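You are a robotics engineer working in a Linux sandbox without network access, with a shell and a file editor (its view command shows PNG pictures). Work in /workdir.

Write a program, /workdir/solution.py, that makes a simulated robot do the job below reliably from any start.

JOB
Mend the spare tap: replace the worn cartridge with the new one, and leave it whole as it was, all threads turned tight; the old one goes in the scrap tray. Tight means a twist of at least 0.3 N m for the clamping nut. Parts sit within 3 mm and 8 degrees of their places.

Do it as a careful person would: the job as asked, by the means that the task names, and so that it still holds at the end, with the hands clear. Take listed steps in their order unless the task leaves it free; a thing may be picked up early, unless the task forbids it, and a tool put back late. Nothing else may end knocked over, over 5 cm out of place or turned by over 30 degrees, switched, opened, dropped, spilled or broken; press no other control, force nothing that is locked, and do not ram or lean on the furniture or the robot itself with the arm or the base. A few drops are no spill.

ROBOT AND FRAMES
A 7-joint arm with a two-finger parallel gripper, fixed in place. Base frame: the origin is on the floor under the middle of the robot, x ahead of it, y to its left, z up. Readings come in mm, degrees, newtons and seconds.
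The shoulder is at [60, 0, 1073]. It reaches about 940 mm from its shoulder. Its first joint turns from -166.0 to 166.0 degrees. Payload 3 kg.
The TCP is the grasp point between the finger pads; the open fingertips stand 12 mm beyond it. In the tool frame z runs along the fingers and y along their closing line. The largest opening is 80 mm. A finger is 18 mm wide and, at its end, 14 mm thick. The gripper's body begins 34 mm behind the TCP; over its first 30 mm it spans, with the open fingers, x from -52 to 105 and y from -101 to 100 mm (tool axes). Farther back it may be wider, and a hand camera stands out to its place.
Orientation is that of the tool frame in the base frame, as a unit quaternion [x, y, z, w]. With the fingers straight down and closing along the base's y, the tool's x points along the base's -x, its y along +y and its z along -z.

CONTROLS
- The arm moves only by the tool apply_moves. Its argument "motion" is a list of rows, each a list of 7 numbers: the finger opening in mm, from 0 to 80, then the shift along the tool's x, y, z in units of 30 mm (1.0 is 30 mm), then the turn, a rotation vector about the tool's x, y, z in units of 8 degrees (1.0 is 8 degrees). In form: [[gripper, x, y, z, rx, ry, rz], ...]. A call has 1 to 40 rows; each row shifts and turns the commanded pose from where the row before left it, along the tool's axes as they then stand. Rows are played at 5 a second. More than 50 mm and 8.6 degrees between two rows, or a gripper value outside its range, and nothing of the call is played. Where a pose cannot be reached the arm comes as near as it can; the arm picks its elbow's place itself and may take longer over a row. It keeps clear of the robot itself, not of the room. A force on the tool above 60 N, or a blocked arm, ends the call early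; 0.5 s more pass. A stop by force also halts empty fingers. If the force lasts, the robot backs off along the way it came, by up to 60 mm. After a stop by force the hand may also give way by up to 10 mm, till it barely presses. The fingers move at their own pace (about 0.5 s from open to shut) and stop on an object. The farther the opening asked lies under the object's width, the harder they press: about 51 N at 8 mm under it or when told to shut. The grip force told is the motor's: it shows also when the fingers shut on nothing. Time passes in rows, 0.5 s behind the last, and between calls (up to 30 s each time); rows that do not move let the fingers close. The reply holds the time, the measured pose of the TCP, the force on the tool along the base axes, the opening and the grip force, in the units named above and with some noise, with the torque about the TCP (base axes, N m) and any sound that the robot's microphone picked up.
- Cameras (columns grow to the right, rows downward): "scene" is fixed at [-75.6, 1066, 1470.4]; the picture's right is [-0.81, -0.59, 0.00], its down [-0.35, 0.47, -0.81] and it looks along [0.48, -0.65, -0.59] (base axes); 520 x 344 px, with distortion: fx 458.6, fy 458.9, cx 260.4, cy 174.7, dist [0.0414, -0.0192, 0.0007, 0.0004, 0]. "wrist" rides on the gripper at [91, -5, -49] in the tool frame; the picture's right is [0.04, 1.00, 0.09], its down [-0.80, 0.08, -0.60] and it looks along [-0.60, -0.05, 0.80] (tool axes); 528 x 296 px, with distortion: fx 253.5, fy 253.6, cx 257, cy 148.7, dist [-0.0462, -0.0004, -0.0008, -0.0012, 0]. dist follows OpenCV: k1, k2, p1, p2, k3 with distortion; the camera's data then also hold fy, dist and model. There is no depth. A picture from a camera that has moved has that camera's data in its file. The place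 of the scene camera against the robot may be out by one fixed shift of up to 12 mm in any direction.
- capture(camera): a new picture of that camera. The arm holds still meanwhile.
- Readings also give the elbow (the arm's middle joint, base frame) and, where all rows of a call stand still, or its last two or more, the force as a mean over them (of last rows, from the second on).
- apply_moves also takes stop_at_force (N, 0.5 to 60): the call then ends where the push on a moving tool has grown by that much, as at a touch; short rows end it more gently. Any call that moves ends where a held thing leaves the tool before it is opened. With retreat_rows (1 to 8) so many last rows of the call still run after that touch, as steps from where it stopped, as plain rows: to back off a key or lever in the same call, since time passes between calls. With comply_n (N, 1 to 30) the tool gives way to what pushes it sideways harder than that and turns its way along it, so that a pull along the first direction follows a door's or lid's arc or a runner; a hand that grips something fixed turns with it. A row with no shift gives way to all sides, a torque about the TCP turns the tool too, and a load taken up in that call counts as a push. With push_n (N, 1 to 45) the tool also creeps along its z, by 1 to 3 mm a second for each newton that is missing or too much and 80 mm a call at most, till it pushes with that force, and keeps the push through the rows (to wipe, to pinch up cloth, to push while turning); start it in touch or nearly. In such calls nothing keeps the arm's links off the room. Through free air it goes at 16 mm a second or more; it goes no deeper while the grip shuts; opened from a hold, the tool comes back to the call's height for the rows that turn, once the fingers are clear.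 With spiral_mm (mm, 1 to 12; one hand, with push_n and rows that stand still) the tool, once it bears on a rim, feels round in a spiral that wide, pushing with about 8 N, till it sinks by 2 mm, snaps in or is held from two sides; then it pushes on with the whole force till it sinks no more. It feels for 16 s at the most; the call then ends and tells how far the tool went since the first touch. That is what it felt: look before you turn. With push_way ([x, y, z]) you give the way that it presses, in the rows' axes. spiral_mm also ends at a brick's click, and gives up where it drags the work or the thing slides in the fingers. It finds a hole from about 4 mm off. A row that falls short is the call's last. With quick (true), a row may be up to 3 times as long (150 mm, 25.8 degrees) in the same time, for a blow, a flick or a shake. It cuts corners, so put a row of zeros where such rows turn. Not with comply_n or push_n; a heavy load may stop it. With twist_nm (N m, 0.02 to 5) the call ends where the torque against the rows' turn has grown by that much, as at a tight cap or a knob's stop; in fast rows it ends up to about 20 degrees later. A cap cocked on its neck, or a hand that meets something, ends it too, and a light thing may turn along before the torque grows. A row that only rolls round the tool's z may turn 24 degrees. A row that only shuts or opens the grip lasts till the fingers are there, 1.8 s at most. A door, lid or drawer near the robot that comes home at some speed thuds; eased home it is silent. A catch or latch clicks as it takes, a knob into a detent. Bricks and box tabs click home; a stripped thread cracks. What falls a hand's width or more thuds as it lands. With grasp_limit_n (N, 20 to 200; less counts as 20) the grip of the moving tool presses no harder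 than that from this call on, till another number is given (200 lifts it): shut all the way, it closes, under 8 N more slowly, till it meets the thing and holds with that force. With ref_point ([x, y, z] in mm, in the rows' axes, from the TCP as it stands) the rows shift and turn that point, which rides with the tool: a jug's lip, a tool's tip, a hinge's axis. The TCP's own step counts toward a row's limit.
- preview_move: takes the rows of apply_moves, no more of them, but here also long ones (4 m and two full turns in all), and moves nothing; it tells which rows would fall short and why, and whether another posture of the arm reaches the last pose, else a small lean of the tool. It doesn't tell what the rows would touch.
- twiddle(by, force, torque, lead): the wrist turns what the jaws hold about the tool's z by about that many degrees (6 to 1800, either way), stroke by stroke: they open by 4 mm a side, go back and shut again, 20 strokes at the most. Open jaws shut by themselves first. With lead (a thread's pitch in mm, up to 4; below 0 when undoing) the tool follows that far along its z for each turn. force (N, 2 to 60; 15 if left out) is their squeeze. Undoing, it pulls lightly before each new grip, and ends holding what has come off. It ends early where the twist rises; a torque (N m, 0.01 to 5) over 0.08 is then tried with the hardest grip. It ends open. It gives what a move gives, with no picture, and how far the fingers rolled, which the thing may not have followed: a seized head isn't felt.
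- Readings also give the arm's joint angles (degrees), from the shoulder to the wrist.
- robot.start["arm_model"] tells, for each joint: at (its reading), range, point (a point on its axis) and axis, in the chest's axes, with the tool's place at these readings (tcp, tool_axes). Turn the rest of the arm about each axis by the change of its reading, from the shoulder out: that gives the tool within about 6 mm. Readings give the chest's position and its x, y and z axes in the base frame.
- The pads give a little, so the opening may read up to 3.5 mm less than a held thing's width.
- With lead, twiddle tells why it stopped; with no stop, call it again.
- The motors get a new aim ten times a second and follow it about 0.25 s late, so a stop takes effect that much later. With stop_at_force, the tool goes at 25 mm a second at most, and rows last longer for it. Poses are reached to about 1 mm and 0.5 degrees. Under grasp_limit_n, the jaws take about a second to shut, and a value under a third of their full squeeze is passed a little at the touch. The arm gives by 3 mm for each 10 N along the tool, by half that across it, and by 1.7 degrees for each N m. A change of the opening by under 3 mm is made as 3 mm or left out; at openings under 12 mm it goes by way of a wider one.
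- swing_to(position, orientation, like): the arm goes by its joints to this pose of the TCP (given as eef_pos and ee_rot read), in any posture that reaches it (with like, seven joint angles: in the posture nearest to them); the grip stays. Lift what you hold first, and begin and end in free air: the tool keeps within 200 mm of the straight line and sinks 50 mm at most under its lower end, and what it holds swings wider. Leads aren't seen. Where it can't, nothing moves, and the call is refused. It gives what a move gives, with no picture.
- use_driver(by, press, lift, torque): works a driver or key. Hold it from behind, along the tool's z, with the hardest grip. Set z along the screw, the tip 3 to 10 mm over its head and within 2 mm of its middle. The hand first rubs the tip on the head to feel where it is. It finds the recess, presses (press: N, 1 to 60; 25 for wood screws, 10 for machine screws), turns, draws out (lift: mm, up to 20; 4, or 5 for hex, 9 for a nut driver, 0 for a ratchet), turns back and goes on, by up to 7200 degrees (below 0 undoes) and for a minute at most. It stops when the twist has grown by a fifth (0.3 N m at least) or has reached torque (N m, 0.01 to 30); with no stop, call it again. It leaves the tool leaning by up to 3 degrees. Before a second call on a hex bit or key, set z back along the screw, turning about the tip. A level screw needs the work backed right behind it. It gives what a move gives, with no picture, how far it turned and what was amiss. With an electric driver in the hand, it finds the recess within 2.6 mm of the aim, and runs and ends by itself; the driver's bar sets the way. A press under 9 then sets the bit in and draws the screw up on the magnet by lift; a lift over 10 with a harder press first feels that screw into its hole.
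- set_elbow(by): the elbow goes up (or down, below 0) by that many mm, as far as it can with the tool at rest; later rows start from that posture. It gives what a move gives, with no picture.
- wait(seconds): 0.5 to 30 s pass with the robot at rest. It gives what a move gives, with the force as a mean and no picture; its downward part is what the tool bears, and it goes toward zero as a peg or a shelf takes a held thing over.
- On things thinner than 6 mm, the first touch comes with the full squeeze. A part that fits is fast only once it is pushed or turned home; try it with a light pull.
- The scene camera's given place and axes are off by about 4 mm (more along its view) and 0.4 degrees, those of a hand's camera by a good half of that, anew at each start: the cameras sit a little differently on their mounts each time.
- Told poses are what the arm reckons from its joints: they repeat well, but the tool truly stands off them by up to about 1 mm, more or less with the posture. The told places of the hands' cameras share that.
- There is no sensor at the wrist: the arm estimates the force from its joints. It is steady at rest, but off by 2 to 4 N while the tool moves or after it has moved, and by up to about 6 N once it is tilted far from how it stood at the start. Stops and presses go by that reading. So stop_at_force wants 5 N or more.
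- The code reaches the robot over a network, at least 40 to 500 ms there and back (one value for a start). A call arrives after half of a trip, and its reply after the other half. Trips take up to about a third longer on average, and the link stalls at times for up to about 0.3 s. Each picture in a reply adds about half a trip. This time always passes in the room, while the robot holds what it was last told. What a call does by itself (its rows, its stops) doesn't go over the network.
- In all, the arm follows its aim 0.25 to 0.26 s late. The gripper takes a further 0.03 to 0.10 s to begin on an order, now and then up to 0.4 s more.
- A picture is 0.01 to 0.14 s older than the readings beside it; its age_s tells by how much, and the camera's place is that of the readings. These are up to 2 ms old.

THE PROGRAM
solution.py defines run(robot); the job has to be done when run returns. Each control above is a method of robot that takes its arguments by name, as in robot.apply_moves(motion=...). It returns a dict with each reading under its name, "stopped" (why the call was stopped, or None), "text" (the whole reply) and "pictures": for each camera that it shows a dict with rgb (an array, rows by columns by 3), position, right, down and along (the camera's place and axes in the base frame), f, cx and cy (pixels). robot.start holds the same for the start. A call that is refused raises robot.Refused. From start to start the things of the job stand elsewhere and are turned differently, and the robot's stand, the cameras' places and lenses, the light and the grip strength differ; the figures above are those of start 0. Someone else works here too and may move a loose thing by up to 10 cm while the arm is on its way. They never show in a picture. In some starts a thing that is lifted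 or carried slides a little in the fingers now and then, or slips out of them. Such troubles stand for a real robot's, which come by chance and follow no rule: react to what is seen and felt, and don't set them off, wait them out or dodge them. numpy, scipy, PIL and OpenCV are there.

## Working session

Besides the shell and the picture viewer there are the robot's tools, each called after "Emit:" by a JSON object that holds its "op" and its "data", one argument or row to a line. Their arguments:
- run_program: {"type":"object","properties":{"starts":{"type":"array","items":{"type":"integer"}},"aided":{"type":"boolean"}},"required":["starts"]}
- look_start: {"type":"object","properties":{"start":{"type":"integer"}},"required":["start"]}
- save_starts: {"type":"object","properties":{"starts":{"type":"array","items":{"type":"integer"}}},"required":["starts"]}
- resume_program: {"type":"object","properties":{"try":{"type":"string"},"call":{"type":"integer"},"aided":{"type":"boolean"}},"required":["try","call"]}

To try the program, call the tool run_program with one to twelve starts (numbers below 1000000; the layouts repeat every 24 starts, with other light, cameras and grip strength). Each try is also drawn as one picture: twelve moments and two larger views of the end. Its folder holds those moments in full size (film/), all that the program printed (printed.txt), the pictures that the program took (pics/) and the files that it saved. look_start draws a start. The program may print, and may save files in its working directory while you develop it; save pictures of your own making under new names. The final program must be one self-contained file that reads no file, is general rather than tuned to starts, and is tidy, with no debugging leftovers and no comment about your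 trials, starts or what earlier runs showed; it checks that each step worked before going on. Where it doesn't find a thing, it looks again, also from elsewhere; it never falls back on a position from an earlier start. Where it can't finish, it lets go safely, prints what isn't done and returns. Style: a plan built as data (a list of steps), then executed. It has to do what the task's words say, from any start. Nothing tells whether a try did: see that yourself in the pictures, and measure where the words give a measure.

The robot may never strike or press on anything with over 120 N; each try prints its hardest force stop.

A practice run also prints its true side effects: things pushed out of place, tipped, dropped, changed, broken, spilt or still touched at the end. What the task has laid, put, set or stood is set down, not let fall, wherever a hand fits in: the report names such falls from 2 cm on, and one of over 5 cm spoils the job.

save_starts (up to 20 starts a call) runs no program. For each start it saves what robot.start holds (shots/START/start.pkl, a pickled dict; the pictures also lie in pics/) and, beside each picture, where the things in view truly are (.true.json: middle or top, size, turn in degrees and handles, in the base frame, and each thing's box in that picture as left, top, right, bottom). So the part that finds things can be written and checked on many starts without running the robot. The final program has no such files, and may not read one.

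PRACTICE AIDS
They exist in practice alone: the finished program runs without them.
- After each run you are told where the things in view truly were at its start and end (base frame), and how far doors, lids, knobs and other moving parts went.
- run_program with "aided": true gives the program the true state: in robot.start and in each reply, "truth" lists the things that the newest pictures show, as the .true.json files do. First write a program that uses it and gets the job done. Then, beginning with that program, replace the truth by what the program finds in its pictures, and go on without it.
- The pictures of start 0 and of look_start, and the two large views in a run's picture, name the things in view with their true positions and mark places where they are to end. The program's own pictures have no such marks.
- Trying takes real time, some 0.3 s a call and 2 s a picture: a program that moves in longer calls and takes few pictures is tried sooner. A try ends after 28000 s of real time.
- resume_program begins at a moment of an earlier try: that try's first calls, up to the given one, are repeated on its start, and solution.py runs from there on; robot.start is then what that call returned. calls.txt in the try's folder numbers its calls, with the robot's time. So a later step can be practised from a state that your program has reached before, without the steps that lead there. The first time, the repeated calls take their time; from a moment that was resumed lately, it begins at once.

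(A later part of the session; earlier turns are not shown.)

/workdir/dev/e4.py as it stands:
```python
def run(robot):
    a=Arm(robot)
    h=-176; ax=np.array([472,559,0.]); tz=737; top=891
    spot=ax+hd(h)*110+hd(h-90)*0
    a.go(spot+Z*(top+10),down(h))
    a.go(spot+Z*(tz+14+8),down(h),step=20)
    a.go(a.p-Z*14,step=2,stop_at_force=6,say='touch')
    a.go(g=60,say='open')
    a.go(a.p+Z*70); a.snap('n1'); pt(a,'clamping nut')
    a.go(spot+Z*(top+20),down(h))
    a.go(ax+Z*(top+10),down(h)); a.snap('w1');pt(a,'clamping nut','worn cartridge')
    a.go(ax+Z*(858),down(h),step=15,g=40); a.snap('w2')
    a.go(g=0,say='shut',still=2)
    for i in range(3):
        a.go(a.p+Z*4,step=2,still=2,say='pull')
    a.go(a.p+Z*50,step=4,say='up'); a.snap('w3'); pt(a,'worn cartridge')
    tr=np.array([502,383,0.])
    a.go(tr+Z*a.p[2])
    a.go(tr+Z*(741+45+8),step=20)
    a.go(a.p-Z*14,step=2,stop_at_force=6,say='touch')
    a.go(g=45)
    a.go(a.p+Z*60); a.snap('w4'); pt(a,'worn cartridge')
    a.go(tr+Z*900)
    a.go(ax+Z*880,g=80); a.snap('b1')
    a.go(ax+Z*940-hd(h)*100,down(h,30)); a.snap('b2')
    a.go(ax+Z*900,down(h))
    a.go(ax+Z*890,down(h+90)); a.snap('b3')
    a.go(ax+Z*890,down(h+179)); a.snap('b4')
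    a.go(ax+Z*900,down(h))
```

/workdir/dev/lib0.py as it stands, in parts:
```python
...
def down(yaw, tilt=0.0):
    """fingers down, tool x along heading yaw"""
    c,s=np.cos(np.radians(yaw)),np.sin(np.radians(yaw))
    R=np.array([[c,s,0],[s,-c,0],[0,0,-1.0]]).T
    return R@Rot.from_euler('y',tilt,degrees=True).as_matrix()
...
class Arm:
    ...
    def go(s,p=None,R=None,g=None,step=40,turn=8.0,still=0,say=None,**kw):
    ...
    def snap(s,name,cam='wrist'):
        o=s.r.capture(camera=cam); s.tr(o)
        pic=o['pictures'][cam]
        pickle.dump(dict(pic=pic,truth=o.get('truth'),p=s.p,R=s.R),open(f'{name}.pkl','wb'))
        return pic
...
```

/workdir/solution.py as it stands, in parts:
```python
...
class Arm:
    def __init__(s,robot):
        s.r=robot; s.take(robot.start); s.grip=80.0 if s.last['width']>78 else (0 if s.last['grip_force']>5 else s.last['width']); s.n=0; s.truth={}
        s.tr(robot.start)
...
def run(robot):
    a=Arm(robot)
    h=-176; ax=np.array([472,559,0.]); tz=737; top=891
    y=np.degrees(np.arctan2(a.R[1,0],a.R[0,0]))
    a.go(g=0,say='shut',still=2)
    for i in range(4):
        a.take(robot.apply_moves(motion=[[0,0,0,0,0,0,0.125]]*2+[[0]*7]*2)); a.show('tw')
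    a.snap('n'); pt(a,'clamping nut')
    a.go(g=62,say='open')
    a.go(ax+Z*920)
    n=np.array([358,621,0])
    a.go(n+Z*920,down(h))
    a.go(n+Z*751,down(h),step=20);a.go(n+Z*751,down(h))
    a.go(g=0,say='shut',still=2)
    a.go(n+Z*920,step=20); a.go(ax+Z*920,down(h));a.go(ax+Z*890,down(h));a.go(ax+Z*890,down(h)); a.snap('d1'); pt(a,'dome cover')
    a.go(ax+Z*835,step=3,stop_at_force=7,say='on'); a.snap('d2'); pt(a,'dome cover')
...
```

```bash
cd /workdir; head -5 runs/009_start0/printed.txt | cut -c1-200; cat > dev/vis0.py <<'EOF'
import numpy as np,cv2,pickle,json
def hd(a): return np.array([np.cos(np.radians(a)),np.sin(np.radians(a)),0])
Z=np.array([0,0,1.])
def project(pic,P):
    R=np.array([pic['right'],pic['down'],pic['along']]); q=(np.asarray(P)-pic['position'])@R.T
    z=np.maximum(q[...,2],1); x=q[...,0]/z;y=q[...,1]/z; r=np.minimum(x*x+y*y,3); k1,k2,p1,p2,k3=pic['dist']
    g=1+k1*r+k2*r*r+k3*r**3
    return np.stack([pic['cx']+pic['f']*(x*g+2*p1*x*y+p2*(r+2*x*x)),pic['cy']+pic['fy']*(y*g+p1*(r+2*y*y)+2*p2*x*y)],-1)
def truth(s):
    T={}
    for c in('scene','wrist'):
        for t in json.load(open(f'/workdir/shots/{s}/pics/000_{c}.true.json'))['things']: T.setdefault(t['name'],{}).update(t)
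    return T
def start(s): return pickle.load(open(f'/workdir/shots/{s}/start.pkl','rb'))
EOF
cd dev; python3 - <<'EOF'
from vis0 import *
ims=[]
for s in range(24):
    T=truth(s);st=start(s);pic=st['pictures']['scene']
    c=np.array(T['dome cover']['centre']);h=T['mixer handle']['yaw']-90;tz=T['new cartridge']['foot_top_z'][0];c[2]=tz
    u,v=hd(h),hd(h+90)
    loc=lambda p:(int((np.array(p)-c)@u),int((np.array(p)-c)@v))
    w=st['pictures']['wrist']; d=np.array(w['position'])-st['eef_pos']
    print(s,'cart',loc(T['new cartridge']['centre']),'tray',loc(T['scrap tray']['top']),'shoulder',loc([60,0,0]),int(np.hypot(c[0]-60,c[1])),'hdl-dome',T['mixer handle']['yaw']-T['dome cover']['yaw'],'cam',np.round(d),np.round(w['along'],2),np.round(project(w,st['eef_pos'])))
    V,U=np.meshgrid(np.arange(-390,390,3),np.arange(-200,400,3))
    px=project(pic,c+U[...,None]*u+V[...,None]*v).astype(np.float32)
    im=cv2.remap(pic['rgb'],px[...,0],px[...,1],1)
    for k in range(-3,4):
        for j in range(-1,4): cv2.circle(im,(int((390+k*100)/3),int((200+j*100)/3)),1,(255,255,0),-1)
    ims.append(im)
cv2.imwrite('/tmp/a.png',np.vstack([np.hstack(ims[i:i+6]) for i in range(0,24,6)])[:,:,::-1])
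EOF
```

```text
shut t 354.6 p [472.6 559.1 847.1] err [0.  0.  0.1] yaw 152.0 F [0.3, 1.1, -0.2] T [-0.63, 0.38, 0.06] w 41.2 50.9 ['mean force: [0.56, 1.39, -1.62]']
tw t 355.9 p [472.6 559.1 847.1] err None yaw 151.3 F [0.3, -0.4, -1.8] T [0.38, -0.37, 0.7] w 41.2 51.3 ['mean force: [1.15, 0.45, -1.14]']
tw t 357.3 p [472.4 559.2 847. ] err None yaw 149.5 F [1.9, 0.7, -1.6] T [-0.49, 0.49, 0.82] w 41.2 51.2 ['mean force: [1.52, -0.23, -1.65]']
tw t 358.7 p [471.9 559.3 847. ] err None yaw 147.1 F [0.3, 2.0, 0.3] T [-0.56, 0.44, 0.75] w 41.4 51.3 ['mean force: [-0.12, 0.77, 0.0]']
tw t 360.1 p [471.9 559.3 847. ] err None yaw 145.1 F [1.5, 1.1, 0.0] T [-0.12, 0.22, 0.7] w 41.4 51.1 ['mean force: [-0.1, -0.46, 0.74]']
0 cart (142, 64) tray (-17, 177) shoulder (449, 528) 694 hdl-dome 0.0 cam [-90.  -5.  49.] [ 0.61 -0.04 -0.79] [273. 264.]
1 cart (164, 20) tray (27, 178) shoulder (505, 529) 732 hdl-dome 0.0 cam [-91.   3.  54.] [ 0.62  0.01 -0.78] [266. 223.]
2 cart (31, 138) tray (141, 5) shoulder (627, 384) 736 hdl-dome 0.0 cam [-86.  -1.  49.] [ 0.6  -0.03 -0.8 ] [286. 244.]
3 cart (170, 95) tray (131, 209) shoulder (468, 499) 685 hdl-dome 0.0 cam [-90.   6.  50.] [ 0.53 -0.02 -0.85] [253. 268.]
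4 cart (157, 79) tray (78, 198) shoulder (429, 500) 659 hdl-dome 0.0 cam [-88.   1.  54.] [ 0.57 -0.01 -0.82] [256. 252.]
5 cart (180, 138) tray (0, 200) shoulder (451, 358) 576 hdl-dome 0.0 cam [-94.   3.  54.] [ 0.57  0.04 -0.82] [236. 260.]
6 cart (81, 39) tray (124, 207) shoulder (430, 446) 619 hdl-dome 0.0 cam [-92.  -4.  54.] [ 0.57 -0.02 -0.82] [289. 251.]
7 cart (121, -45) tray (87, 222) shoulder (489, 507) 705 hdl-dome 0.0 cam [-91.  -4.  49.] [ 0.5  -0.04 -0.87] [281. 280.]
8 cart (141, 124) tray (107, 240) shoulder (514, 434) 673 hdl-dome 0.0 cam [-86.   4.  51.] [ 0.58 -0.07 -0.81] [260. 246.]
9 cart (154, 245) tray (44, 154) shoulder (453, 473) 655 hdl-dome 0.0 cam [-85.  -6.  53.] [ 0.59 -0.05 -0.8 ] [288. 236.]
10 cart (41, -93) tray (147, 52) shoulder (572, -5) 572 hdl-dome 0.0 cam [-86.  -1.  51.] [ 0.54  0.06 -0.84] [247. 276.]
11 cart (3, 103) tray (149, 47) shoulder (509, 443) 675 hdl-dome 0.0 cam [-91.   6.  53.] [ 0.52  0.06 -0.85] [222. 273.]
12 cart (142, 274) tray (46, 127) shoulder (576, 425) 716 hdl-dome 0.0 cam [-85.  -3.  52.] [ 0.58  0.04 -0.81] [260. 254.]
13 cart (145, 195) tray (26, 157) shoulder (501, 455) 677 hdl-dome 0.0 cam [-94.  -3.  54.] [ 0.62  0.05 -0.78] [249. 250.]
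14 cart (143, 206) tray (155, 63) shoulder (475, 460) 662 hdl-dome 0.0 cam [-87.  -5.  50.] [ 0.58 -0.   -0.82] [278. 254.]
15 cart (121, -44) tray (125, 217) shoulder (512, 479) 701 hdl-dome 0.0 cam [-92.   4.  53.] [ 0.51  0.06 -0.86] [222. 290.]
16 cart (157, -49) tray (121, 211) shoulder (454, 532) 700 hdl-dome 0.0 cam [-85.  -2.  53.] [ 0.57 -0.04 -0.82] [269. 239.]
17 cart (-40, 90) tray (158, 94) shoulder (442, 347) 562 hdl-dome 0.0 cam [-84.   1.  52.] [ 0.58  0.02 -0.81] [252. 247.]
18 cart (198, 56) tray (3, 163) shoulder (512, 416) 660 hdl-dome 0.0 cam [-93.  -2.  51.] [ 0.62  0.06 -0.78] [266. 248.]
19 cart (128, 113) tray (6, 190) shoulder (587, 492) 766 hdl-dome 0.0 cam [-87.   1.  51.] [ 0.5   0.02 -0.87] [246. 297.]
20 cart (160, 271) tray (16, 184) shoulder (467, 440) 642 hdl-dome 0.0 cam [-83.  -2.  50.] [ 0.57  0.06 -0.82] [269. 273.]
21 cart (123, 239) tray (125, 102) shoulder (515, 484) 707 hdl-dome 0.0 cam [-89.   0.  54.] [ 0.61 -0.06 -0.79] [269. 248.]
22 cart (174, 116) tray (19, 162) shoulder (466, 514) 694 hdl-dome 0.0 cam [-84.   1.  52.] [ 0.53 -0.01 -0.85] [270. 253.]
23 cart (121, 124) tray (173, 26) shoulder (488, 451) 664 hdl-dome 0.0 cam [-84.   5.  50.] [ 0.54  0.05 -0.84] [253. 257.]
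```

View /tmp/a.png

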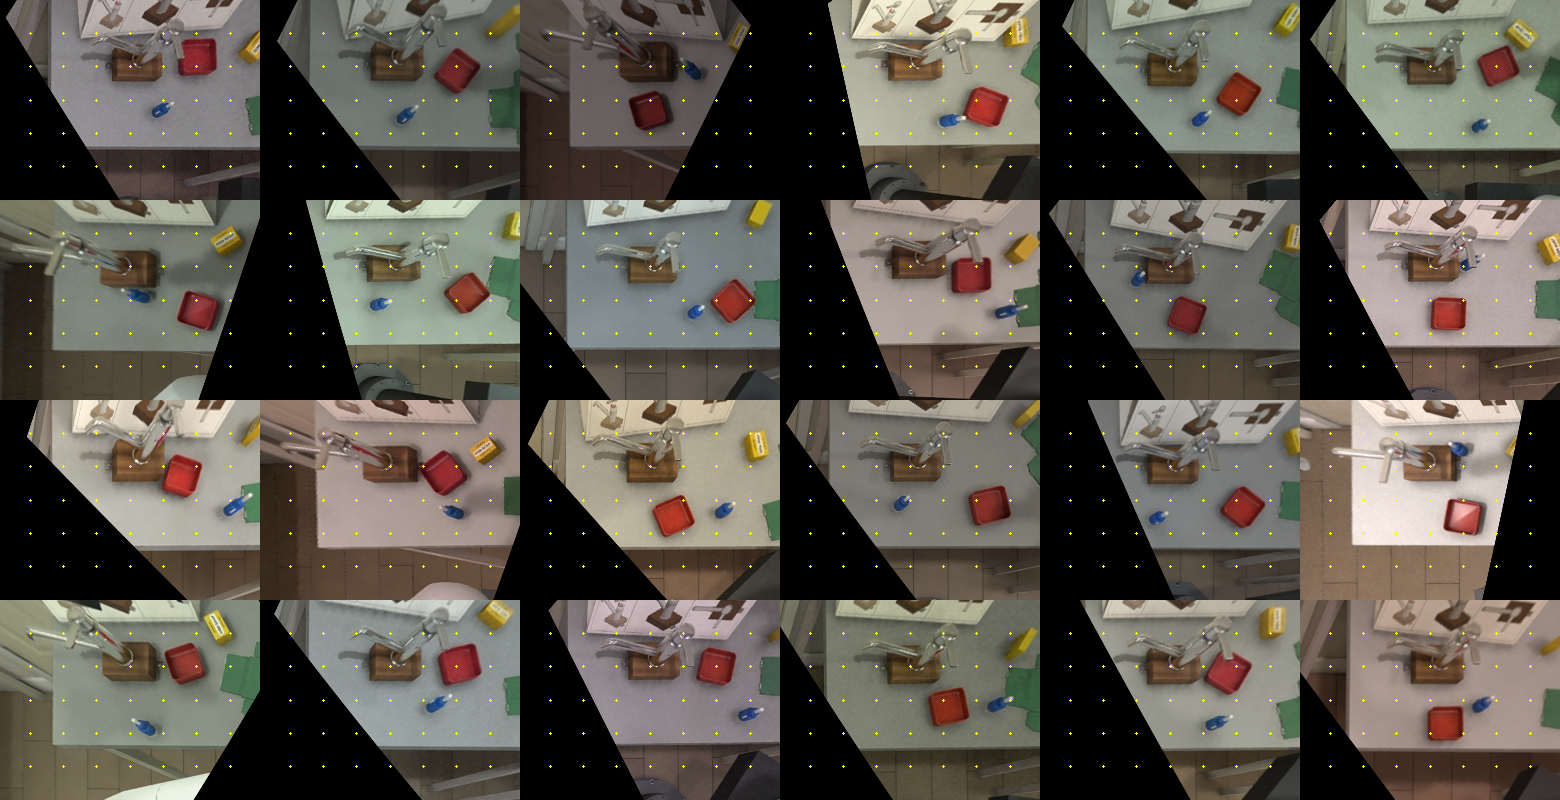

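```bash
cd /workdir; cat > dev/e7.py <<'EOF'
def run(robot):
    a=Arm(robot)
    pic=robot.start['pictures']['scene']
    p=pic['position']+480*pic['along']-pic['down']*90
    d=pic['position']-p; y=np.degrees(np.arctan2(d[1],d[0]))
    print(p,y)
    el=np.degrees(np.arctan2(d[2],np.hypot(d[0],d[1])))
    lean=Rot.from_rotvec(-el*hd(y+90),degrees=True).as_matrix()
    a.go(p,lean@down(y-90),g=50); a.snap('p1','scene')
    a.go(p,lean@down(y)); a.snap('p2','scene')
EOF
cat dev/lib0.py dev/e7.py > solution.py
```

```text
(no output)
```

Emit:
{"op": "run_program", "data": {
  "starts": [6],
  "aided": true
}}

```text
start 6: the program ran to its end; ended at 5 s after 4 calls; force stops 0; side effects: none; picture: runs/010_start6/film.png
truly, at the start (base frame, mm): new cartridge middle [409.0, 406.0, 766.0], turned 54.0 degrees; dome cover middle [490.0, 446.0, 846.0], turned -90.0 degrees; mixer handle middle [455.0, 447.0, 880.0], turned -90.0 degrees; scrap tray top [366.0, 239.0, 739.0], turned -18.0 degrees; scrap tray middle [366.0, 239.0, 746.0], turned -18.0 degrees
truly, at the end (base frame, mm): new cartridge middle [409.0, 406.0, 766.0], turned 54.0 degrees; dome cover middle [490.0, 446.0, 846.0], turned -90.0 degrees; mixer handle middle [455.0, 447.0, 880.0], turned -90.0 degrees; scrap tray top [366.0, 239.0, 739.0], turned -18.0 degrees; scrap tray middle [366.0, 239.0, 746.0], turned -18.0 degrees; green mailer left inner wall middle [327.0, 60.0, 737.0], turned to 0.0 degrees (shut 90.0, open 0.0); green mailer left wall top middle [341.0, 28.0, 737.0], turned to 0.0 degrees (shut 90.0, open 0.0)
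truly, parts that move: green mailer left inner wall turns from 90 (shut) to 0 (open) degrees: 0 at the start, 0 to 0 on the way, 0 at the end; green mailer left wall top turns from 90 (shut) to 0 (open) degrees: 0 at the start, 0 to 0 on the way, 0 at the end
[ 316.209  192.029 1144.992] -108.68011144272462
```

```bash
cd /workdir/dev; python3 - <<'EOF'
from vis0 import *
ims=[]
for n,k in(('p1',0),('p2',1)):
    d=pickle.load(open(f'../runs/010_start6/{n}.pkl','rb'));pic=d['pic'];p,R=d['p'],d['R']
    A,B=np.meshgrid(np.arange(-140,140,.4),np.arange(-200,30,.4))
    px=project(pic,p+A[...,None]*R[:,k]+B[...,None]*R[:,2]).astype(np.float32)
    im=cv2.remap(pic['rgb'],px[...,0],px[...,1],2); im=(255*(im/255.)**.7).astype(np.uint8)
    for a in range(-120,140,20):
        for b in range(-180,30,20):
            cv2.circle(im,(int((a+140)/.4),int((b+200)/.4)),2 if a==0 or b==0 else 1,(255,255,0) if a%100 and b%100 else (255,0,0),-1)
    ims.append(im)
cv2.imwrite('/tmp/a.png',np.hstack(ims)[:,:,::-1])
EOF
```

```text
(no output)
```

View /tmp/a.png

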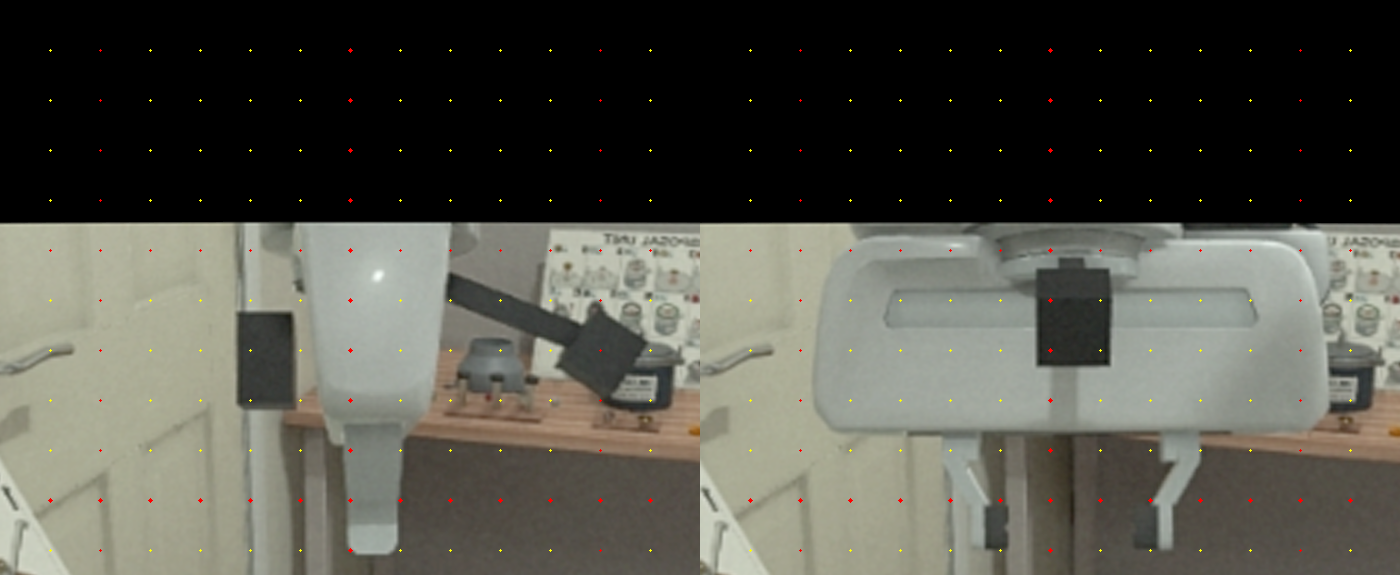

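```bash
cd /workdir/dev; cat > g1.py <<'EOF'
from vis0 import *
from scipy.optimize import least_squares
from scipy.spatial.transform import Rotation as Rot
L=lambda r,n:pickle.load(open(f'../runs/{r:03d}_start0/{n}.pkl','rb'))
def chroma(rgb):
    f=cv2.GaussianBlur(rgb.astype(np.float32),(0,0),.7)+6
    return f/f.sum(2,keepdims=True)
def ring(r,z,n=48):
    a=np.arange(n)*2*np.pi/n; return np.c_[r*np.cos(a),r*np.sin(a),np.full(n,z)]
def outline(m,seed):
    m=cv2.resize(m,None,fx=4,fy=4,interpolation=cv2.INTER_CUBIC)>0
    n,lab,st,ce=cv2.connectedComponentsWithStats(m.astype(np.uint8))
    roi=np.zeros(m.shape,np.uint8); cv2.fillConvexPoly(roi,cv2.convexHull((seed*4).astype(np.int32)),1)
    keep=[k for k in range(1,n) if st[k,4]>600 and roi[lab==k].mean()>.6]
    m=np.isin(lab,keep).astype(np.uint8)
    pts=np.vstack(cv2.findContours(m,cv2.RETR_EXTERNAL,cv2.CHAIN_APPROX_NONE)[0])[::6,0]/4-.375
    return pts[sd(pts,pts)>-1]
def sd(pts,model):
    H=model[cv2.convexHull(model.astype(np.float32),returnPoints=False)[:,0]]
    e=np.roll(H,-1,0)-H; n=np.c_[e[:,1],-e[:,0]]/np.linalg.norm(e,axis=1)[:,None]
    return (pts@n.T-(H*n).sum(1)).max(1)
def cal(d,x):
    pic=dict(d['pic']);R=d['R']; pic['position']=pic['position']+R@x[:3]; Q=Rot.from_rotvec(R@x[3:6],degrees=True).as_matrix()
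    for k in('right','down','along'): pic[k]=Q@pic[k]
    return pic
def place(P,o,h): return o+P@np.array([hd(h),hd(h+90),Z])
O=np.array([472.5,559.2,737.3])
def board(x): return place(np.array([[x[0]+a*(x[2]-c),x[1]+b*(x[3]-c),z] for a in(-1,1) for b in(-1,1) for z,c in((0,0),(x[4]-1,0),(x[4],1))]),O,-176+x[5])
def nut(x,o): return o+np.vstack([ring(x[0],0),ring(x[0],x[1]-1),ring(x[0]-1,x[1])])
if __name__=='__main__':
    bv=[L(3,'a0'),L(3,'a1'),L(3,'a3'),L(4,'d1'),L(4,'d2'),L(5,'n1'),L(7,'b1'),L(8,'c5'),L(9,'h4')]
    b0=np.array([0,0,45,65,22,0.])
    bp=[]
    for d in bv:
        c=chroma(d['pic']['rgb']); pr=project(d['pic'],board(b0))
        roi=np.zeros(c.shape[:2],np.uint8); cv2.fillConvexPoly(roi,cv2.convexHull(pr.astype(np.int32)),1); roi=cv2.dilate(roi,np.ones((21,21)))
        cv2.fillConvexPoly(roi,cv2.convexHull(project(d['pic'],O+np.vstack([ring(29,20),ring(29,130)])).astype(np.int32)),0)
        bp.append(outline(np.where(roi,c[...,0]-c[...,2]-.15,-1).astype(np.float32),pr))
    nv=[(L(5,'n1'),O+Z*96.5),(L(7,'n1'),np.array([361.8,552.1,737.3]))]
    npt=[]
    for d,o in nv:
        c=chroma(d['pic']['rgb']); npt.append(outline(c[...,1]-c[...,2]-.14,project(d['pic'],nut([21,13],o))))if o[2]<800 else npt.append(outline(c[...,1]-c[...,2]-.19,project(d['pic'],nut([21,13],o))))
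    def res(x):
        r=[sd(p,project(cal(d,x),board(x[6:12]))) for d,p in zip(bv,bp)]
        r+=[sd(p,project(cal(d,x),nut(x[12:14],o))) for (d,o),p in zip(nv,npt)]
        return np.concatenate(r+[x[:3]/1,x[3:6]/.1])
    s=least_squares(res,np.r_[np.zeros(6),b0,21,13],loss='soft_l1',f_scale=.5)
    s=least_squares(res,s.x,loss='cauchy',f_scale=.5)
    print(np.round(s.x,2),np.median(abs(s.fun))); np.save('cal0.npy',s.x)
    # side views rectified on the plane through the axis
    ims=[]
    for d,h in((L(3,'a2'),-266),(L(4,'d1'),-266),(L(3,'a0'),-266)):
        pic=cal(d,s.x)
        A,B=np.meshgrid(np.arange(-40,220,.5),np.arange(170,0,-.5))
        px=project(pic,O+A[...,None]*hd(h)+B[...,None]*Z).astype(np.float32)
        im=cv2.remap(pic['rgb'],px[...,0],px[...,1],2)
        for a in range(-40,220,20):
            for b in range(0,170,20): cv2.circle(im,(int((a+40)*2),int((170-b)*2)),1,(255,255,0) if a%100 and b%100 else (255,0,0),-1)
        ims.append(im)
    for d,h in((L(3,'a2'),-176),(L(3,'a3'),-176),(L(3,'a1'),None)):
        pic=cal(d,s.x)
        A,B=np.meshgrid(np.arange(-30,100,.25),np.arange(180,95,-.25))
        P=O+A[...,None]*hd(h)+B[...,None]*Z if h else O+A[...,None]*hd(-176)+(B[...,None]-140)*hd(-86)+Z*(141+.14*np.maximum(A[...,None],20))
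        px=project(pic,P).astype(np.float32)
        im=cv2.remap(pic['rgb'],px[...,0],px[...,1],2)
        for a in range(-30,100,10):
            for b in range(100,180,10): cv2.circle(im,(int((a+30)*4),int((180-b)*4)),1,(255,255,0) if a%50 and b%50 else (255,0,0),-1)
        ims.append(im)
    cv2.imwrite('/tmp/a.png',np.vstack([np.hstack(ims[:3]),np.hstack(ims[3:])])[:,:,::-1])
EOF
python3 g1.py
```

```text
[-0.56 -1.35  3.03 -0.47  0.45  0.19 -0.15 -0.43 45.82 64.9  23.35 -0.41
 18.92 14.27] 0.36532142209881613
```

View /tmp/a.png

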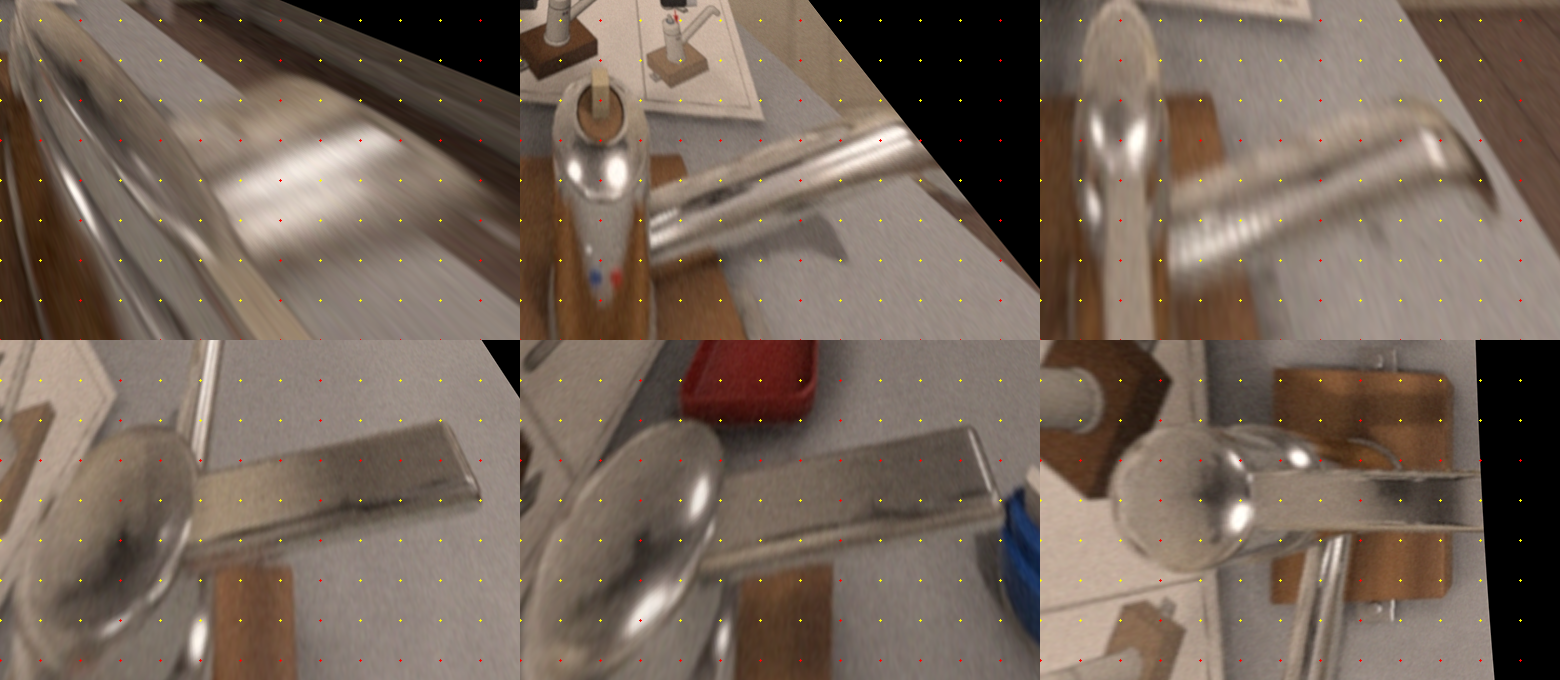

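```bash
cd /workdir/dev; mkdir -p src; cat > src/10_head.py <<'EOF'
"""Mend the spare tap: take it apart, swap the cartridge and put it together again.

Lengths are in mm and angles in degrees. A heading is an angle about the vertical, from the base's x.
"""
from dataclasses import dataclass, replace

import cv2
import numpy as np
from scipy.ndimage import map_coordinates
from scipy.optimize import least_squares, minimize
from scipy.spatial.transform import Rotation

UP = np.array([0.0, 0.0, 1.0])
SHOULDER = np.array([60.0, 0.0, 1073.0])


class Trouble(Exception):
    """A step did not work."""


class Dropped(Trouble):
    """What the hand held has left it."""


# ---------------------------------------------------------------- geometry

def wrap(angle):
    return (angle + 180.0) % 360.0 - 180.0


def toward(heading):
    return np.array([np.cos(np.radians(heading)), np.sin(np.radians(heading)), 0.0])


def heading_of(vector):
    return float(np.degrees(np.arctan2(vector[1], vector[0])))


def turn(vector):
    """The rotation matrix of a rotation vector."""
    return Rotation.from_rotvec(vector, degrees=True).as_matrix()


def turn_of(matrix):
    """The rotation vector of a rotation matrix."""
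    return Rotation.from_matrix(matrix).as_rotvec(degrees=True)


def at_height(point, z):
    return np.array([point[0], point[1], z])


def hand_down(heading, lean=0.0):
    """Tool axes with the fingers down and the camera toward the heading; lean swings the fingers that way."""
    return np.column_stack([toward(heading), toward(heading - 90.0), -UP]) @ turn([0.0, lean, 0.0])


def wrist_middle(point):
    """The hand's heading that has the last joint in the middle of its range, over this point."""
    return heading_of(point - SHOULDER) + 225.0


@dataclass(frozen=True)
class Pose:
    """Where a thing is: the middle of its foot, and its axes (x to its front, z along it)."""
    origin: np.ndarray
    axes: np.ndarray

    @staticmethod
    def upright(origin, heading=0.0):
        return Pose(np.asarray(origin, float), turn(UP * heading))

    @property
    def heading(self):
        return heading_of(self.axes[:, 0])

    @property
    def tilt(self):
        return float(np.degrees(np.arccos(np.clip(self.axes[2, 2], -1.0, 1.0))))

    def world(self, points):
        return self.origin + np.asarray(points, float) @ self.axes.T

    def local(self, points):
        return (np.asarray(points, float) - self.origin) @ self.axes

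    def __matmul__(self, other):
        return Pose(self.world(other.origin), self.axes @ other.axes)

    def inverse(self):
        return Pose(-self.origin @ self.axes, self.axes.T)

EOF
cat > src/20_arm.py <<'EOF'

# ---------------------------------------------------------------- the arm

class Arm:
    """The robot's controls, in base-frame poses."""

    def __init__(self, robot):
        self.robot = robot
        self.reply = robot.start
        self.opening = 80.0
        self.sounds = []

    @property
    def pose(self):
        return Pose(np.array(self.reply["eef_pos"], float), Rotation.from_quat(self.reply["ee_rot"]).as_matrix())

    @property
    def position(self):
        return self.pose.origin

    @property
    def width(self):
        return self.reply["width"]

    @property
    def force(self):
        return np.array(self.reply.get("mean force", self.reply["force"]), float)

    def call(self, control, **arguments):
        self.reply = getattr(self.robot, control)(**arguments)
        self.sounds += [line[6:] for line in self.reply["text"].splitlines() if line.startswith("heard:")]
        return self.reply["stopped"]

    def heard(self, sound):
        return any(sound in line for line in self.sounds)

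    def play(self, rows, **options):
        """Plays rows of shift and turn; tells whether they were stopped early."""
        for first in range(0, len(rows), 40):
            motion = [[float(value) for value in (self.opening, *row)] for row in rows[first:first + 40]]
            if self.call("apply_moves", motion=motion, **options):
                return True
        return False

    def rows_through(self, poses, step):
        """Rows along straight lines through the poses, turning the way round that the last joint allows."""
        rows, here = [], self.pose
        for there in poses:
            ends = []
            for pose in (here, there):
                middle = wrist_middle(pose.origin)
                heading = middle + wrap(heading_of(pose.axes[:, 1]) + 90.0 - middle)
                ends.append(np.r_[heading, turn_of(hand_down(heading).T @ pose.axes)])
            shift, swing = there.origin - here.origin, ends[1] - ends[0]
            count = int(np.ceil(max(1.0, np.linalg.norm(shift) / step, np.linalg.norm(swing) / 8.0)))
            axes = here.axes
            for index in range(1, count + 1):
                angles = ends[0] + swing * index / count
                following = hand_down(angles[0]) @ turn(angles[1:])
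                rows.append([*(shift @ axes / count / 30.0), *(turn_of(axes.T @ following) / 8.0)])
                axes = following
            here = there
        return rows

    def move(self, *poses, step=30.0):
        """Goes through free air."""
        stopped = self.play(self.rows_through(poses, step))
        if stopped or np.linalg.norm(self.position - poses[-1].origin) > 8.0:
            raise Trouble(f"the arm did not get where it was sent ({self.reply['stopped'] or 'out of reach'})")

    def settle(self, pose, step=15.0):
        """Goes through free air, and corrects what is left over."""
        for _ in range(4):
            self.move(pose, step=step)
            miss = pose.inverse() @ self.pose
            if np.linalg.norm(miss.origin) < 0.4 and np.linalg.norm(turn_of(miss.axes)) < 0.3:
                break

    def shift(self, vector, step=15.0, rest=0, **options):
        """Shifts the aim, also in touch; tells whether it was stopped early."""
        rows = self.rows_through([replace(self.pose, origin=self.position + vector)], step)
        return self.play(rows + [[0.0] * 6] * rest, **options)

    def stay(self, rows=2, **options):
        return self.play([[0.0] * 6] * rows, **options)

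    def fingers(self, opening):
        self.opening = float(np.clip(opening, 0.0, 80.0))
        self.stay(3)

EOF
cat > dbg.py <<'EOF'

import pickle, time
LOG=open('log.txt','w')
TRUTH={}
def log(*a): print(*a,file=LOG,flush=True)
_call=Arm.call
def _logged(self,control,**kw):
    r=_call(self,control,**kw); o=self.reply
    keys=('clock','eef_pos','ee_rot','force:','torque','width','grip_force','joint','elbow','chest','mean')
    ex=[l[:90] for l in o['text'].split('\n') if not l.startswith(keys)]
    opts={k:(len(v) if k=='motion' else v) for k,v in kw.items()}
    _logged.n+=1
    log('  #%d'%_logged.n,control[:5],*[f'{k[:6]}={v}' for k,v in opts.items()],'t',o['clock'],o['eef_pos'],'h%.1f'%self.pose.heading,'F',np.round(self.force,1).tolist(),'Tz',o['torque'][2],'w',o['width'],o['grip_force'],*ex)
    return r
_logged.n=0
Arm.call=_logged
def snap(arm,tag,cam='wrist'):
    o=arm.robot.capture(camera=cam); _logged.n+=1
    T={}
    for t in o.get('truth') or []: T.setdefault(t['name'],{}).update(t)
    TRUTH.update(T)
    pickle.dump(dict(pic=o['pictures'][cam],truth=T,p=arm.position,R=arm.pose.axes,w=arm.width),open('%03d_%s.pkl'%(_logged.n,tag),'wb'))
    return o['pictures'][cam]
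EOF
cat > e8.py <<'EOF'
def view(arm,cam,target,heading,dist,lean=0):
    R=hand_down(heading,lean); d=cam[1]-.12*cam[2]; d/=np.linalg.norm(d)
    return Pose(target-R@(cam[0]+d*dist),R)
def run(robot):
    arm=Arm(robot)
    for t in robot.start['truth']: TRUTH.setdefault(t['name'],{}).update(t)
    T=TRUTH; w=robot.start['pictures']['wrist']
    cam=(arm.pose.local(w['position']),w['along']@arm.pose.axes,w['down']@arm.pose.axes)
    h=T['mixer handle']['yaw']-90; tz=T['scrap tray']['top'][2]-3.8; s=T['mixer handle']['size'][1]/112.5
    ax=at_height(T['dome cover']['centre'],tz); tap=Pose.upright(ax,h)
    P=lambda p,z,hh=h:Pose(at_height(p,tz+z),hand_down(hh))
    def travel(p,z=215):
        z=max(tz+z,p.origin[2]); 
        arm.move(replace(arm.pose,origin=at_height(arm.position,max(z,arm.position[2]))),replace(p,origin=at_height(p.origin,z)),p)
    def axis(n):
        t=T[n]; off={'mixer handle':34.9*s,'new cartridge':1.1,'worn cartridge':1.1}.get(n,0)
        return np.array(t['centre'])-off*toward(t['yaw']-90)
    def inhand(n,tag):
        snap(arm,'held_'+n.split()[0]+'_'+tag); t=T[n]
        log('HELD',n,tag,np.round(arm.pose.local(axis(n)),1),'yaw %.0f'%wrap(t['yaw']-90-arm.pose.heading),'tilt',t['tilt'])
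    def centre(z,op):
        nonlocal ax
        for hh in (h+90,h):
            arm.settle(P(ax,z,hh)); f0=arm.force; arm.fingers(0)
            y=arm.pose.axes[:,1]; d=(arm.position-ax)@y+.15*((arm.force-f0)@y); ax=ax+y*d; log('CENTRE %.2f'%d,np.round(ax,1),arm.width)
            arm.fingers(op)
    def pull(n,z,op):
        arm.opening=op; travel(P(ax,z+45)); arm.settle(P(ax,z)); arm.fingers(0); inhand(n,'seat'); arm.sounds=[]; z0=arm.position[2]; fm=0; zs=0
        for i in range(14):
            arm.shift(UP*2.5,step=1.25,rest=2)
            if arm.force[2]>-8 and i>3 or arm.heard('pop'): break
            fm=min(fm,arm.force[2]); zs=arm.position[2]-z0
        print('pull',n[:5],'%.0f N %.1f mm'%(fm,zs),arm.sounds,arm.width,arm.reply['grip_force'])
        arm.move(P(ax,z+50),step=6); inhand(n,'off')
    def park(n,spot,z,op):
        travel(P(spot,z+12)); inhand(n,'park'); arm.shift(-UP*20,step=2,stop_at_force=6); log('PARK',n,np.round(arm.position-at_height(spot,tz+z),1)); arm.fingers(op)
        arm.move(P(spot,z+60)); snap(arm,'parked_'+n.split()[0])
    def fetch(n,z,op,hh=h):
        for k in (50,0):
            arm.opening=80; travel(view(arm,cam,axis(n),h+k,190),215 if k else 100); snap(arm,'lying_'+n.split()[0])
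        p=axis(n); arm.opening=op
        arm.move(P(p,z+70,hh)); arm.settle(P(p,z,hh)); arm.fingers(0); inhand(n,'grasp')
    def seat(n,z,up,push,op,hh=h):
        travel(P(ax,z+up,hh)); arm.settle(P(ax,z+up,hh)); inhand(n,'over'); arm.sounds=[]
        arm.shift(-UP*(up+8),step=3,stop_at_force=7); z1=arm.position[2]-tz-z
        if push:
            for f in push:
                arm.stay(6,push_n=f)
                if arm.heard('snap'): break
            arm.stay(6,push_n=2); arm.fingers(op)
            print('seat',n[:5],'%.1f %.1f'%(z1,arm.position[2]-tz-z),f,arm.sounds)
            arm.move(P(ax,z+60,hh)); snap(arm,'seated_'+n.split()[0]); log('SEATED',n,T[n])
        else: print('seat',n[:5],'%.1f'%z1)
    travel(view(arm,cam,tap.world([120,40,0]),h+15,400,22)); snap(arm,'overview')
    for k in (135,45,-45):
        travel(view(arm,cam,tap.world([0,0,45]),h+k,280)); snap(arm,'tap')
    spots=[]
    for i in range(4):
        best=None
        for u in range(110,171,15):
            for v in range(-160,200,10):
                c=tap.local(T['new cartridge']['centre'])-[u,v,0]; t=tap.local(T['scrap tray']['top'])-[u,v,0]
                m=min([max(abs(c[1])-120,-c[0]-70),max(abs(t[1])-125,-t[0]-100)]+[max(abs(v-q[1])-75,abs(u-q[0])-55 if j else -99) for j,q in enumerate(spots)])
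                sc=min(m,5)-.01*v-.01*abs(u-110)
                if best is None or sc>best[0]: best=(sc,u,v)
        spots.append([best[1],best[2],0])
    log('SPOTS',spots); spots=[tap.world(q) for q in spots]
    pull('mixer handle',139*s,60); park('mixer handle',spots[0],15*s,60)
    arm.opening=64; travel(P(ax,180)); snap(arm,'dome_on'); centre(111*s,64)
    pull('dome cover',111*s,64); park('dome cover',spots[1],14*s,64)
    arm.opening=80
    for k in (170,85,0): travel(P(ax,180,h+k),180); snap(arm,'nut_on')
    arm.opening=58; centre(114.5*s,58); arm.settle(P(ax,114.5*s))
    arm.call('twiddle',by=-1800,force=50,lead=-1.5); print('undo',arm.reply['fingers rolled'],arm.reply['stopped'][:18]); arm.opening=0
    arm.move(replace(arm.pose,origin=at_height(ax,tz+170)),step=6); inhand('clamping nut','off'); park('clamping nut',spots[2],14*s,58)
    travel(P(ax,180)); snap(arm,'worn_in')
    pull('worn cartridge',127*s,40)
    park('worn cartridge',T['scrap tray']['top'],48*s+4,45)
    arm.opening=80; travel(P(ax,165)); snap(arm,'collar')
    for k in (170,60,-50):
        travel(view(arm,cam,axis('new cartridge'),h+k,200),140); snap(arm,'new')
    c=axis('new cartridge'); key=T['new cartridge']['yaw']-90; l=tap.local(c)
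    away=h+heading_of(l-[0,np.clip(l[1],-180,0),0]); near=np.linalg.norm((l-[0,np.clip(l[1],-180,0),0])[:2])<140
    best=min((max(abs(wrap(g-wrist_middle(c))),abs(wrap(h+g-key-wrist_middle(ax))),120)+(abs(wrap(g-away))*.6 if near else .05*abs(wrap(g-key))),g) for g in (away+np.arange(-25,26,5) if near else np.arange(0,360,5)))
    g=best[1]; arm.opening=40
    travel(P(c,130,g),150); arm.settle(P(c,49*s,g)); arm.fingers(0); inhand('new cartridge','grasp')
    seat('new cartridge',128*s,40,[15],45,h+g-key)
    fetch('clamping nut',14*s,58); seat('clamping nut',119*s,40,None,58)
    for i in range(2):
        if arm.call('twiddle',by=1800,force=30,lead=1.5,torque=.5): break
    print('screw',arm.reply['fingers rolled'],str(arm.reply['stopped'])[-22:],'%.1f'%(arm.position[2]-tz-114.5*s))
    arm.fingers(0); t0=arm.reply['torque'][2]; arm.play([[0,0,0,0,0,.05]]*20,twist_nm=.45); print('check',t0,arm.reply['torque'][2],str(arm.reply['stopped'])[:18]); arm.fingers(60)
    arm.move(replace(arm.pose,origin=at_height(ax,tz+180))); snap(arm,'nut_tight')
    fetch('dome cover',14*s,64); seat('dome cover',111*s,48,[10,20,30,44],64)
    fetch('mixer handle',15*s,60,T['mixer handle']['yaw']-90); seat('mixer handle',139*s,25,[10,20,30,37,44],60)
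    arm.move(P(ax,280)); snap(arm,'end')
EOF
cat src/10_head.py src/20_arm.py dbg.py e8.py > ../solution.py
```

```text
(no output)
```

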